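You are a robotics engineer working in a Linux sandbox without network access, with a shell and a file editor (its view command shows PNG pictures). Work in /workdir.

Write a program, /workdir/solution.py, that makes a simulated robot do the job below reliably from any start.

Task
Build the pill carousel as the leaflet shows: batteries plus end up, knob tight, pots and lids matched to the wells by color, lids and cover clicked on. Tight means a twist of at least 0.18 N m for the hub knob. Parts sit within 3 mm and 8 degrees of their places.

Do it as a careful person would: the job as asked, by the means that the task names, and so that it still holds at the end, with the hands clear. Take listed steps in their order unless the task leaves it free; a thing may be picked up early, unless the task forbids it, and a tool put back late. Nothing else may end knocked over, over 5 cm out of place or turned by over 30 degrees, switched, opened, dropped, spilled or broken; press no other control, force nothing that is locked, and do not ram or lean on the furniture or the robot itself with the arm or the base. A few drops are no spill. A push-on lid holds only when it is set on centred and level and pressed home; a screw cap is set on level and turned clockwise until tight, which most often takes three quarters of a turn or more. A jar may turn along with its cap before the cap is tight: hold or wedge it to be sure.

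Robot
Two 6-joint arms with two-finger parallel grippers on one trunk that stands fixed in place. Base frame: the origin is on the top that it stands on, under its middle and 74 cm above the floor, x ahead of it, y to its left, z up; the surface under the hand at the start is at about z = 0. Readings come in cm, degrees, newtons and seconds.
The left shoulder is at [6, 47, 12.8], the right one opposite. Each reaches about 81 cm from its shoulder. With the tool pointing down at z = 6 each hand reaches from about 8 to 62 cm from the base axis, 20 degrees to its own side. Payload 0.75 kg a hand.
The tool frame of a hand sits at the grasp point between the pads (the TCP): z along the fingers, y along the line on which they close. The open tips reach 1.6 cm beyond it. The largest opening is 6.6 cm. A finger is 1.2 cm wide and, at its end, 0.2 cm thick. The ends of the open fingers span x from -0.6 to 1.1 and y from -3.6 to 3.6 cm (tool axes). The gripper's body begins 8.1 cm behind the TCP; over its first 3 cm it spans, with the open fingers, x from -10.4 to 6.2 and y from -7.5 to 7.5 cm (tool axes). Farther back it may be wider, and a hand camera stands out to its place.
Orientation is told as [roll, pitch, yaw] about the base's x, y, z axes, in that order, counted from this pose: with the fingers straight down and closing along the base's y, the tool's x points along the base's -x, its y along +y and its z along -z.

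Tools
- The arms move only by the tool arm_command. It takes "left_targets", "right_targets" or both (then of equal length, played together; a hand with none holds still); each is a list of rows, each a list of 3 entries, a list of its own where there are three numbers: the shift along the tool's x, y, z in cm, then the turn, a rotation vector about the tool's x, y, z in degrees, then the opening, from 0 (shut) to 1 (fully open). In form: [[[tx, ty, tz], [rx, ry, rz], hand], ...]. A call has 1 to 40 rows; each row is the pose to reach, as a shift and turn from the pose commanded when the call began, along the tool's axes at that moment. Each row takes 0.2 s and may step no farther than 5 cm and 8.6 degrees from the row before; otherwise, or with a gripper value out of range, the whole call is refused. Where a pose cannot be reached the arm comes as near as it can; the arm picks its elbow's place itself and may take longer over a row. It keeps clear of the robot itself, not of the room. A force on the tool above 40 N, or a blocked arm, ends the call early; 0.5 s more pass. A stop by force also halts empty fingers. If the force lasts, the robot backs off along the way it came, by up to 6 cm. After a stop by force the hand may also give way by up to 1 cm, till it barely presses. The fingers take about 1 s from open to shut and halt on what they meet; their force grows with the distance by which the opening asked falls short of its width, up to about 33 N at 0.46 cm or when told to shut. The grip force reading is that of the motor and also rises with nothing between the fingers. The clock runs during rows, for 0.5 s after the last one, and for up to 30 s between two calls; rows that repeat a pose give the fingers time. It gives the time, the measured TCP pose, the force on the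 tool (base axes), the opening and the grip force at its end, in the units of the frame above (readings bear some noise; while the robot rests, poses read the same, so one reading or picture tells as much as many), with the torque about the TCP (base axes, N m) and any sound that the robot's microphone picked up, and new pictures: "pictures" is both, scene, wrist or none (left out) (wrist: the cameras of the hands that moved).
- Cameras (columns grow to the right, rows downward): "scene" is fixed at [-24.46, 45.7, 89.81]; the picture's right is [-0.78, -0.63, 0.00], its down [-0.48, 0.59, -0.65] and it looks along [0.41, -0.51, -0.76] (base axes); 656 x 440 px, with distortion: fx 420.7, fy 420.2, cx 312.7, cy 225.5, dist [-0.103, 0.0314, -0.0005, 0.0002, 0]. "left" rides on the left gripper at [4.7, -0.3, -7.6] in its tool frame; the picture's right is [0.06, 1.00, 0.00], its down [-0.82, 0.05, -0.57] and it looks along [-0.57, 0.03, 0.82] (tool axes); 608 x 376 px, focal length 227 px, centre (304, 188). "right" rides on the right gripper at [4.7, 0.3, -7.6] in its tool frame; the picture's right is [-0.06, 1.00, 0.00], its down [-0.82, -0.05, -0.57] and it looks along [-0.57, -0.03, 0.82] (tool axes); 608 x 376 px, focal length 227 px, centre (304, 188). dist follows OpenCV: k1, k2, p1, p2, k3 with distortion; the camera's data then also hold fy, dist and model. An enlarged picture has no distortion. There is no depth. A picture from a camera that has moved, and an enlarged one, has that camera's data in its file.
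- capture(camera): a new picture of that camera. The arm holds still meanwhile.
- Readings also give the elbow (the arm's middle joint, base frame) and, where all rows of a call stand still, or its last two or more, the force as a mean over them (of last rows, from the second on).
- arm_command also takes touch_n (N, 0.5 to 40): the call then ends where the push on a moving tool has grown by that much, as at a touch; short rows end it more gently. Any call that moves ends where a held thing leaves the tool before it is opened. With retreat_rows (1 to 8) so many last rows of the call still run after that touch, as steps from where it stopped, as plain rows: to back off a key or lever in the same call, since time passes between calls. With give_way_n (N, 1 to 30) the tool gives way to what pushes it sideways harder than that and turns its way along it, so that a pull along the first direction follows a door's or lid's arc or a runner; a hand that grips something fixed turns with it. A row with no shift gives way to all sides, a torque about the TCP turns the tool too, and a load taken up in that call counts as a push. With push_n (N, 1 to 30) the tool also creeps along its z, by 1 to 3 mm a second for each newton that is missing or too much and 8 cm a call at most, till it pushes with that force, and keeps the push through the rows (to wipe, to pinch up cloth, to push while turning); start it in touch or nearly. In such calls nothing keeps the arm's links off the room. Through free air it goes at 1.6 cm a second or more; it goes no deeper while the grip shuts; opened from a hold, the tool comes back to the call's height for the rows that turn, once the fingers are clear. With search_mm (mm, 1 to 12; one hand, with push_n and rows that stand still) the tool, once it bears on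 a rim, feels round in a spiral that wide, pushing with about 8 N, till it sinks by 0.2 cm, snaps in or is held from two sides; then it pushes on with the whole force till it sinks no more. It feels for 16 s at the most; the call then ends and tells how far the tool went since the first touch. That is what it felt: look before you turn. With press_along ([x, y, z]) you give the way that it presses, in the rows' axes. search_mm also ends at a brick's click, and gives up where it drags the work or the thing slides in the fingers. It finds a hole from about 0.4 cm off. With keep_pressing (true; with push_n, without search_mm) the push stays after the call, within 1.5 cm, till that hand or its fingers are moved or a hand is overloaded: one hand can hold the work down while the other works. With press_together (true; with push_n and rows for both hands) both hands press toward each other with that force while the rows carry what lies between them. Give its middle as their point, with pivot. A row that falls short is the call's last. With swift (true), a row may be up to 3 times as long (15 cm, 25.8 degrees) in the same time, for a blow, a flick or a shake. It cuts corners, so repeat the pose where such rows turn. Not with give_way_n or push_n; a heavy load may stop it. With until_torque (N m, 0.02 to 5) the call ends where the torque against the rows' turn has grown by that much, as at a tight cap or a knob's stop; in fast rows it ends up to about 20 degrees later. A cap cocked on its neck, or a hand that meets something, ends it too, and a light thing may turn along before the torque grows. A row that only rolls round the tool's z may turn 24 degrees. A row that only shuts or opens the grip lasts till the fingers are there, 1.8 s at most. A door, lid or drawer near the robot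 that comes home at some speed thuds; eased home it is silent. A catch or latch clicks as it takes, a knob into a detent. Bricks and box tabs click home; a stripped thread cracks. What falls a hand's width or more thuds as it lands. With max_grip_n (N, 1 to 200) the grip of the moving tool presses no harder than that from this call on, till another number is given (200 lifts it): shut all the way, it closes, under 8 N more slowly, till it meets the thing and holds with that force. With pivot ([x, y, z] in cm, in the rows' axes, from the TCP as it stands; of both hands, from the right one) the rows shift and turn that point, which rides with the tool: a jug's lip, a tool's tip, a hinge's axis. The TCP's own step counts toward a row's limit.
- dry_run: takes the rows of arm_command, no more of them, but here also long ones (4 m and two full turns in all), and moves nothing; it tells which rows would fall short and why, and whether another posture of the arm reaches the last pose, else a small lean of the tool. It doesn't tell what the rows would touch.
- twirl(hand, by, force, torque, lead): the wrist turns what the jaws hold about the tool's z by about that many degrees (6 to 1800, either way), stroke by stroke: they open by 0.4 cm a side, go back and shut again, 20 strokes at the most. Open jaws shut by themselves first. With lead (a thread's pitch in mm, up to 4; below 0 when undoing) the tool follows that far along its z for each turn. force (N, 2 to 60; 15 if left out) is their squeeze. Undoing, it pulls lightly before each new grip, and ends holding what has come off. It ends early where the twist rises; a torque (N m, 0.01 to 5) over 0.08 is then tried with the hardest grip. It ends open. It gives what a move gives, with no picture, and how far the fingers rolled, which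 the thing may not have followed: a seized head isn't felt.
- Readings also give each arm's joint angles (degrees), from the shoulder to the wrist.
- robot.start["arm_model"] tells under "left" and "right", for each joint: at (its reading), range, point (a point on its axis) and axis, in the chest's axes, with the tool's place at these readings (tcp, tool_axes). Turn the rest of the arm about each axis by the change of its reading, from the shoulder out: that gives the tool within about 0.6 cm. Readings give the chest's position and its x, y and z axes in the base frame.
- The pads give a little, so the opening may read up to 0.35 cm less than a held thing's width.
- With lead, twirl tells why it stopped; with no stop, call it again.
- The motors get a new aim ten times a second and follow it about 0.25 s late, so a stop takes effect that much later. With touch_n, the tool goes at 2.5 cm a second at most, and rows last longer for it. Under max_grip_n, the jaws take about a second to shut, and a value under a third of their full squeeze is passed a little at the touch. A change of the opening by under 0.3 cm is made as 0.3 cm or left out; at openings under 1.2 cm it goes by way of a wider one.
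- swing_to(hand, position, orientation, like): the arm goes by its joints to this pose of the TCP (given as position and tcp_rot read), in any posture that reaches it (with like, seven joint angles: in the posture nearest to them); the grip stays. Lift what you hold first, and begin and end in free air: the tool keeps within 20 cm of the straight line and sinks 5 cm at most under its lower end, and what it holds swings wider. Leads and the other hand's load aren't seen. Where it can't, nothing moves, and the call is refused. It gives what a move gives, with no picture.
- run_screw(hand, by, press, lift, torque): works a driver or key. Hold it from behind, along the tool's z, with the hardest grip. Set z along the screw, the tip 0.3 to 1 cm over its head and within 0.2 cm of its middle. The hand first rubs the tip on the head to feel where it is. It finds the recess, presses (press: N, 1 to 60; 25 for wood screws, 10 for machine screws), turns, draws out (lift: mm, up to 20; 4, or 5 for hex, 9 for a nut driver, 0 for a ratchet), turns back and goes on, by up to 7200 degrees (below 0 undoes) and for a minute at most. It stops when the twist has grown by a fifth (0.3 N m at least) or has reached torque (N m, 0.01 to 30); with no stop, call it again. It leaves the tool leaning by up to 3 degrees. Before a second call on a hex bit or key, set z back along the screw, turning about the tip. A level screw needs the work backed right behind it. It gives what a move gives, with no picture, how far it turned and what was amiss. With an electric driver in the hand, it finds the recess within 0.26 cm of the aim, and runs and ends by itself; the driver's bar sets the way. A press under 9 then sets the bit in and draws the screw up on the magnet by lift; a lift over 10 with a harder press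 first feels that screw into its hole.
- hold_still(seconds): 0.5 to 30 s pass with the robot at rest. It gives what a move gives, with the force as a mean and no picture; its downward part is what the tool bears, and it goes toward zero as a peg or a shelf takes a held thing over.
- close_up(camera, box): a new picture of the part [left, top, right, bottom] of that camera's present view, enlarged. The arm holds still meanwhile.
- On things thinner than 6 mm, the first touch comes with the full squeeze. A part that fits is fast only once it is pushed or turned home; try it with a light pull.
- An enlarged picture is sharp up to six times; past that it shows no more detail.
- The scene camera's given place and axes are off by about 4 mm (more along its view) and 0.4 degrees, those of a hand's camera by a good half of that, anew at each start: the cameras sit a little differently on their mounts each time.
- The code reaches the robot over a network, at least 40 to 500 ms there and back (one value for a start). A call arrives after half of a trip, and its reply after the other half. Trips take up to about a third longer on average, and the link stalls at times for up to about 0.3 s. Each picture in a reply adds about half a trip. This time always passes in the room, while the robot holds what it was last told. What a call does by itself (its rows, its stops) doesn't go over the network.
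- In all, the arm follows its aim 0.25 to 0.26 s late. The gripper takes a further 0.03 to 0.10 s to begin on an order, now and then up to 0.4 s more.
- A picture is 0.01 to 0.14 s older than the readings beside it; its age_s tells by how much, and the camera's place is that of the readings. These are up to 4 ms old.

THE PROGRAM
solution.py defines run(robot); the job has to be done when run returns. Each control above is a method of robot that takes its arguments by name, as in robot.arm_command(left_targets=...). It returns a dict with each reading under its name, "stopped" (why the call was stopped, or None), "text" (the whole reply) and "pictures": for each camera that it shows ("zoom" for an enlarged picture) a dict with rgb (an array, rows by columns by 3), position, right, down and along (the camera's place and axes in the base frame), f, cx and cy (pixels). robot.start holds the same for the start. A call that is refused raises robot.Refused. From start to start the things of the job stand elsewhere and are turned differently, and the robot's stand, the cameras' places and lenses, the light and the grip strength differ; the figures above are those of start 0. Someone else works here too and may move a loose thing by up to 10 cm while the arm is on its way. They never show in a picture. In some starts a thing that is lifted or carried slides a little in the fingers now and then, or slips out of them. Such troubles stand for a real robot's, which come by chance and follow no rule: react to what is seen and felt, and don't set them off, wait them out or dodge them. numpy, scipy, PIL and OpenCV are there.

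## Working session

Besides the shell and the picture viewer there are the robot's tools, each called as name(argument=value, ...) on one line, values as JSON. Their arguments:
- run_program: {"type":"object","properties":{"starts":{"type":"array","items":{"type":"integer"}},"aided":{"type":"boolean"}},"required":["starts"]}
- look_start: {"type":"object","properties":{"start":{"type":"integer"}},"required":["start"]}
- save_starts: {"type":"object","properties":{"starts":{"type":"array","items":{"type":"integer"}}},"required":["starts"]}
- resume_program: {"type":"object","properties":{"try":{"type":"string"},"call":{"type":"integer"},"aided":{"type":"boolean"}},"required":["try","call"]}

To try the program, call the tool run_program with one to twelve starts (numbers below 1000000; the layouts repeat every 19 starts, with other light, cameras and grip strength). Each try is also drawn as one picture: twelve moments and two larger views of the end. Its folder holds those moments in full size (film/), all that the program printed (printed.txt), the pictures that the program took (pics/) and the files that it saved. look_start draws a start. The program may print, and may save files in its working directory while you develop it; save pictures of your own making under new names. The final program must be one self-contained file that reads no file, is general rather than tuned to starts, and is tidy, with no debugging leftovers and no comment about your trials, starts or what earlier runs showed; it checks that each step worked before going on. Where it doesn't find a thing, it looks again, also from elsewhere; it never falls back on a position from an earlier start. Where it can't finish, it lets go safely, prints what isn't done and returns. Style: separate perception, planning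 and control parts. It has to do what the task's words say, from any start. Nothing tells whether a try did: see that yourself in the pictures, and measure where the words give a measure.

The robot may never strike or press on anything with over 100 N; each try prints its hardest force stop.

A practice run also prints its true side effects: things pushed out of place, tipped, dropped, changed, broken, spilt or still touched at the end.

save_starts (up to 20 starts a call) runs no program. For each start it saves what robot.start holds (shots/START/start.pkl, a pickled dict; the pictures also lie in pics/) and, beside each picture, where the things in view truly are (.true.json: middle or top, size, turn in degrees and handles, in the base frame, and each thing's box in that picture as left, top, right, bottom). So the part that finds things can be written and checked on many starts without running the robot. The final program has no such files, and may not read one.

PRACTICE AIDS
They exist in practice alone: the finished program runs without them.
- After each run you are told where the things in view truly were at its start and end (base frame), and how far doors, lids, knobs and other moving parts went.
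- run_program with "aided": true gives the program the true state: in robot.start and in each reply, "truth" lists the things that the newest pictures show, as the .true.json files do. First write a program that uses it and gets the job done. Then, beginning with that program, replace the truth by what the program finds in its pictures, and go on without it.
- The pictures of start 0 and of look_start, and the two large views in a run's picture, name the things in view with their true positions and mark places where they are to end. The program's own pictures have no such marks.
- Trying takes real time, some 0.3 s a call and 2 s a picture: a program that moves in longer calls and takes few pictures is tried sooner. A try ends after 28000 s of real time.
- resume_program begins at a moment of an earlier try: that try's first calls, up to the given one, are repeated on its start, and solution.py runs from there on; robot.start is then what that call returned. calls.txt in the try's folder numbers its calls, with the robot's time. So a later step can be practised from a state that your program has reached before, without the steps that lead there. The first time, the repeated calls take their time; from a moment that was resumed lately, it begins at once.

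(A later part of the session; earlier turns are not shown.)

```bash
cd /workdir && python - <<'E' 2>&1 | tail -40
import pickle,glob,numpy as np
np.set_printoptions(precision=2,suppress=True,linewidth=170)
O=sum((pickle.load(open(f,'rb')) for f in sorted(glob.glob('runs/014_*/out.pkl'))),[])
for n in 'abcd':
    e=np.array([o[2] for o in O if o[0]==n]); s=np.array([o[3] for o in O if o[0]==n]); print(n,'std',e.std(0),'mean',e.mean(0),'along',(e*s).mean(0)[3:5])
for n in ('slide','dip','down','up'):
    for r in (30,45,52,56.5):
        e=np.array([o[2] for o in O if o[0]==n and o[1]==r]); print(n,r,'mean',e.mean(0),'std',e.std(0),'max',np.abs(e).max(0))
E
grep -h travel runs/014_*/notes.txt
```

```text
a std [0.03 0.55 0.98 0.13 0.5  0.08] mean [ 0.    0.11  0.07 -0.06  0.03  0.02] along [-0.08 -0.2 ]
b std [0.03 0.48 0.96 0.12 0.5  0.11] mean [-0.    0.01  0.04 -0.07  0.04  0.02] along [ 0.04 -0.  ]
c std [0.02 0.44 0.93 0.1  0.56 0.06] mean [ 0.01 -0.01  0.15 -0.06 -0.02  0.01] along [-0.03  0.03]
d std [0.03 0.43 1.04 0.12 0.65 0.05] mean [-0.   -0.03  0.01 -0.04  0.05  0.  ] along [0.02 0.29]
slide 30 mean [-0.01 -0.03 -0.09] std [0.04 0.05 0.05] max [0.05 0.08 0.14]
slide 45 mean [-0.08 -0.01 -0.03] std [0.06 0.07 0.06] max [0.17 0.12 0.1 ]
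slide 52 mean [-0.08 -0.05  0.2 ] std [0.02 0.14 0.16] max [0.1  0.18 0.36]
slide 56.5 mean [-0.03  0.06  0.  ] std [0.1  0.07 0.56] max [0.16 0.16 0.69]
dip 30 mean [-0.02  0.04 -0.  ] std [0.05 0.06 0.04] max [0.09 0.12 0.06]
dip 45 mean [-0.03  0.03 -0.04] std [0.05 0.03 0.09] max [0.13 0.11 0.21]
dip 52 mean [-0.06  0.02 -0.02] std [0.06 0.02 0.15] max [0.14 0.04 0.23]
dip 56.5 mean [-0.05  0.04 -0.11] std [0.13 0.04 0.48] max [0.24 0.11 0.91]
down 30 mean [-0.    0.04 -0.02] std [0.   0.02 0.02] max [0.01 0.05 0.05]
down 45 mean [-0.03  0.03 -0.08] std [0.08 0.03 0.08] max [0.14 0.06 0.16]
down 52 mean [-0.12  0.06 -0.15] std [0.03 0.02 0.01] max [0.15 0.07 0.16]
down 56.5 mean [-0.13  0.03  0.23] std [0.05 0.02 0.34] max [0.19 0.06 0.61]
up 30 mean [-0.01  0.01  0.1 ] std [0.03 0.04 0.03] max [0.04 0.05 0.13]
up 45 mean [-0.07  0.02  0.03] std [0.12 0.03 0.02] max [0.26 0.08 0.06]
up 52 mean [-0.01  0.    0.07] std [0.05 0.   0.05] max [0.06 0.01 0.13]
up 56.5 mean [-0.04  0.01  0.1 ] std [0.16 0.03 0.56] max [0.31 0.04 0.89]
[2 p0 4s]    travel left miss [ 0.41  0.25 -0.25 -0.   -0.09  0.31] bias [0. 0. 0. 0. 0. 0.]
[21 p0 36s]    travel left miss [ 0.01  0.26 -0.14  0.    0.08  0.01] bias [ 0.    0.05 -0.05  0.   -0.02  0.  ]
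[40 p0 64s]    travel left miss [-0.05 -0.03  0.35 -0.1   0.09 -0.06] bias [ 0.    0.1  -0.08  0.   -0.    0.  ]
[59 p0 86s]    travel left miss [-0.08 -4.98  8.87 -0.11 -3.99 -0.11] bias [ 0.    0.09 -0.01  0.    0.01  0.  ]
[78 p0 110s]    travel left miss [ 0.07 -0.38  0.59 -0.2  -0.31  0.18] bias [ 0.   -0.01  0.09  0.   -0.09  0.  ]
[97 p0 134s]    travel left miss [ 0.   -1.    3.19 -0.11 -1.89 -0.14] bias [ 0.   -0.08  0.19  0.   -0.15  0.  ]
[2 p0 3s]    travel left miss [ 0.16 -0.06 -0.1  -0.   -0.15  0.16] bias [0. 0. 0. 0. 0. 0.]
[21 p0 33s]    travel left miss [ 0.27  0.21 -0.18  0.1   0.37 -0.14] bias [ 0.   -0.01 -0.02  0.   -0.03  0.  ]
[40 p0 62s]    travel left miss [ 0.23  0.03  0.01  0.1  -0.04 -0.06] bias [ 0.    0.03 -0.06  0.    0.05  0.  ]
[59 p0 85s]    travel left miss [ 0.07 -3.36  4.38 -0.11 -2.63 -0.07] bias [ 0.    0.04 -0.05  0.    0.04  0.  ]
[78 p0 108s]    travel left miss [-0.05  0.08  0.78  0.1  -0.06  0.04] bias [ 0.   -0.06  0.05  0.   -0.06  0.  ]
[97 p0 130s]    travel left miss [ 0.03 -0.99  3.76 -0.21 -1.77  0.05] bias [ 0.   -0.05  0.15  0.   -0.07  0.  ]
```

```bash
cd /workdir && python - <<'E' 2>&1 | tail -40
import pickle,glob,numpy as np
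np.set_printoptions(precision=2,suppress=True,linewidth=170)
O=sum((pickle.load(open(f,'rb')) for f in sorted(glob.glob('runs/014_*/out.pkl'))),[])
for rs in ((30,45),(52,)):
  for n in 'abcd':
    e=np.array([o[2] for o in O if o[0]==n and o[1] in rs]); s=np.array([o[3] for o in O if o[0]==n and o[1] in rs]); print(rs,n,'rms',np.sqrt((e**2).mean(0)),'mean',e.mean(0),'along',(e*s).mean(0)[3:5])
for o in O[:38]: print(o[0],o[1],o[2],o[3][3:5] if len(o)>3 else '')
E
```

```text
(52,) c rms [0.02 0.07 0.1  0.08 0.18 0.02] mean [ 0.01 -0.04  0.06 -0.05 -0.04  0.01] along [ 0.01 -0.15]
(52,) d rms [0.02 0.06 0.09 0.14 0.26 0.02] mean [ 0.   -0.02  0.01  0.01 -0.15  0.  ] along [0.01 0.15]
slide 30 [ 0.04 -0.08 -0.14] 
a 30 [-0.02  0.01  0.01 -0.06 -0.04 -0.22] [-1. -1.]
b 30 [ 0.03 -0.04 -0.04 -0.18 -0.03  0.16] [ 1. -1.]
c 30 [-0.04  0.01 -0.04 -0.14  0.1   0.19] [1. 1.]
d 30 [-0.   -0.08  0.04  0.1   0.21 -0.07] [1. 1.]
a 30 [-0.01  0.07 -0.03  0.09  0.2   0.02] [-1. -1.]
b 30 [ 0.06  0.03 -0.03 -0.19 -0.06  0.4 ] [-1. -1.]
c 30 [ 0.05 -0.06  0.05 -0.15  0.14  0.05] [-1.  1.]
d 30 [-0.08 -0.01 -0.03 -0.02  0.49 -0.02] [-1.  1.]
a 30 [ 0.06  0.02 -0.05 -0.03  0.02  0.08] [-1.  1.]
b 30 [-0.07 -0.03  0.06 -0.13 -0.08 -0.08] [-1.  1.]
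c 30 [ 0.06 -0.01  0.02 -0.06 -0.24  0.05] [-1.  1.]
d 30 [ 0.01 -0.05  0.05  0.2   0.21 -0.06] [1. 1.]
dip 30 [-0.01 -0.    0.02] 
dip 30 [0.05 0.   0.02] 
dip 30 [-0.07  0.08  0.03] 
down 30 [ 0.    0.02 -0.05] 
up 30 [ 0.01 -0.03  0.13] 
slide 45 [-0.07  0.06 -0.01] 
a 45 [ 0.04 -0.05  0.26 -0.01 -0.04  0.12] [ 1. -1.]
b 45 [-0.03 -0.05  0.08 -0.02 -0.02 -0.05] [1. 1.]
c 45 [ 0.    0.06  0.01 -0.03 -0.04 -0.04] [-1.  1.]
d 45 [-0.01 -0.03  0.11 -0.05  0.07  0.05] [1. 1.]
a 45 [-0.02  0.   -0.    0.04 -0.34 -0.1 ] [-1.  1.]
b 45 [ 0.03  0.01 -0.05  0.17 -0.01 -0.05] [1. 1.]
c 45 [ 0.01 -0.06  0.1  -0.05  0.04 -0.06] [-1.  1.]
d 45 [-0.01 -0.03  0.02 -0.15 -0.13  0.08] [-1. -1.]
a 45 [-0.03  0.03  0.03  0.02 -0.36 -0.06] [1. 1.]
b 45 [ 0.04 -0.02  0.03 -0.21 -0.16  0.02] [ 1. -1.]
c 45 [ 0.   -0.03  0.06 -0.17 -0.03  0.  ] [1. 1.]
d 45 [-0.05 -0.01 -0.03 -0.12 -0.12 -0.05] [-1. -1.]
dip 45 [-0.09 -0.01  0.04] 
dip 45 [-0.05 -0.01 -0.06] 
dip 45 [-0.07  0.11 -0.08] 
down 45 [-0.14  0.06  0.04] 
up 45 [-0.26  0.08  0.06] 
slide 52 [-0.1   0.09  0.04] 
a 52 [ 0.01  0.01  0.08 -0.27  0.28  0.01] [1. 1.]
```

```bash
cd /workdir && python - <<'E' 2>&1 | tail -8
import pickle,glob,numpy as np
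np.set_printoptions(precision=2,suppress=True,linewidth=170)
O=sum((pickle.load(open(f,'rb')) for f in sorted(glob.glob('runs/014_*/out.pkl'))),[])
for rs in ((30,45,52),):
  for n in 'abcd':
    e=np.array([o[2] for o in O if o[0]==n and o[1] in rs]); s=np.array([o[3] for o in O if o[0]==n and o[1] in rs]); print(rs,n,'rms',np.sqrt((e**2).mean(0)),'mean',e.mean(0),'along',(e*s).mean(0)[3:5])
E
```

```text
(30, 45, 52) a rms [0.03 0.04 0.09 0.14 0.22 0.08] mean [ 0.    0.01 -0.02 -0.06  0.02  0.01] along [-0.09 -0.15]
(30, 45, 52) b rms [0.04 0.04 0.1  0.15 0.17 0.12] mean [ 0.   -0.01  0.02 -0.07  0.03  0.02] along [0.06 0.06]
(30, 45, 52) c rms [0.03 0.05 0.08 0.12 0.17 0.06] mean [ 0.01 -0.02  0.01 -0.09  0.02  0.01] along [-0.03 -0.06]
(30, 45, 52) d rms [0.03 0.04 0.07 0.11 0.26 0.05] mean [-0.   -0.02  0.01 -0.01  0.06  0.  ] along [0.04 0.14]
```

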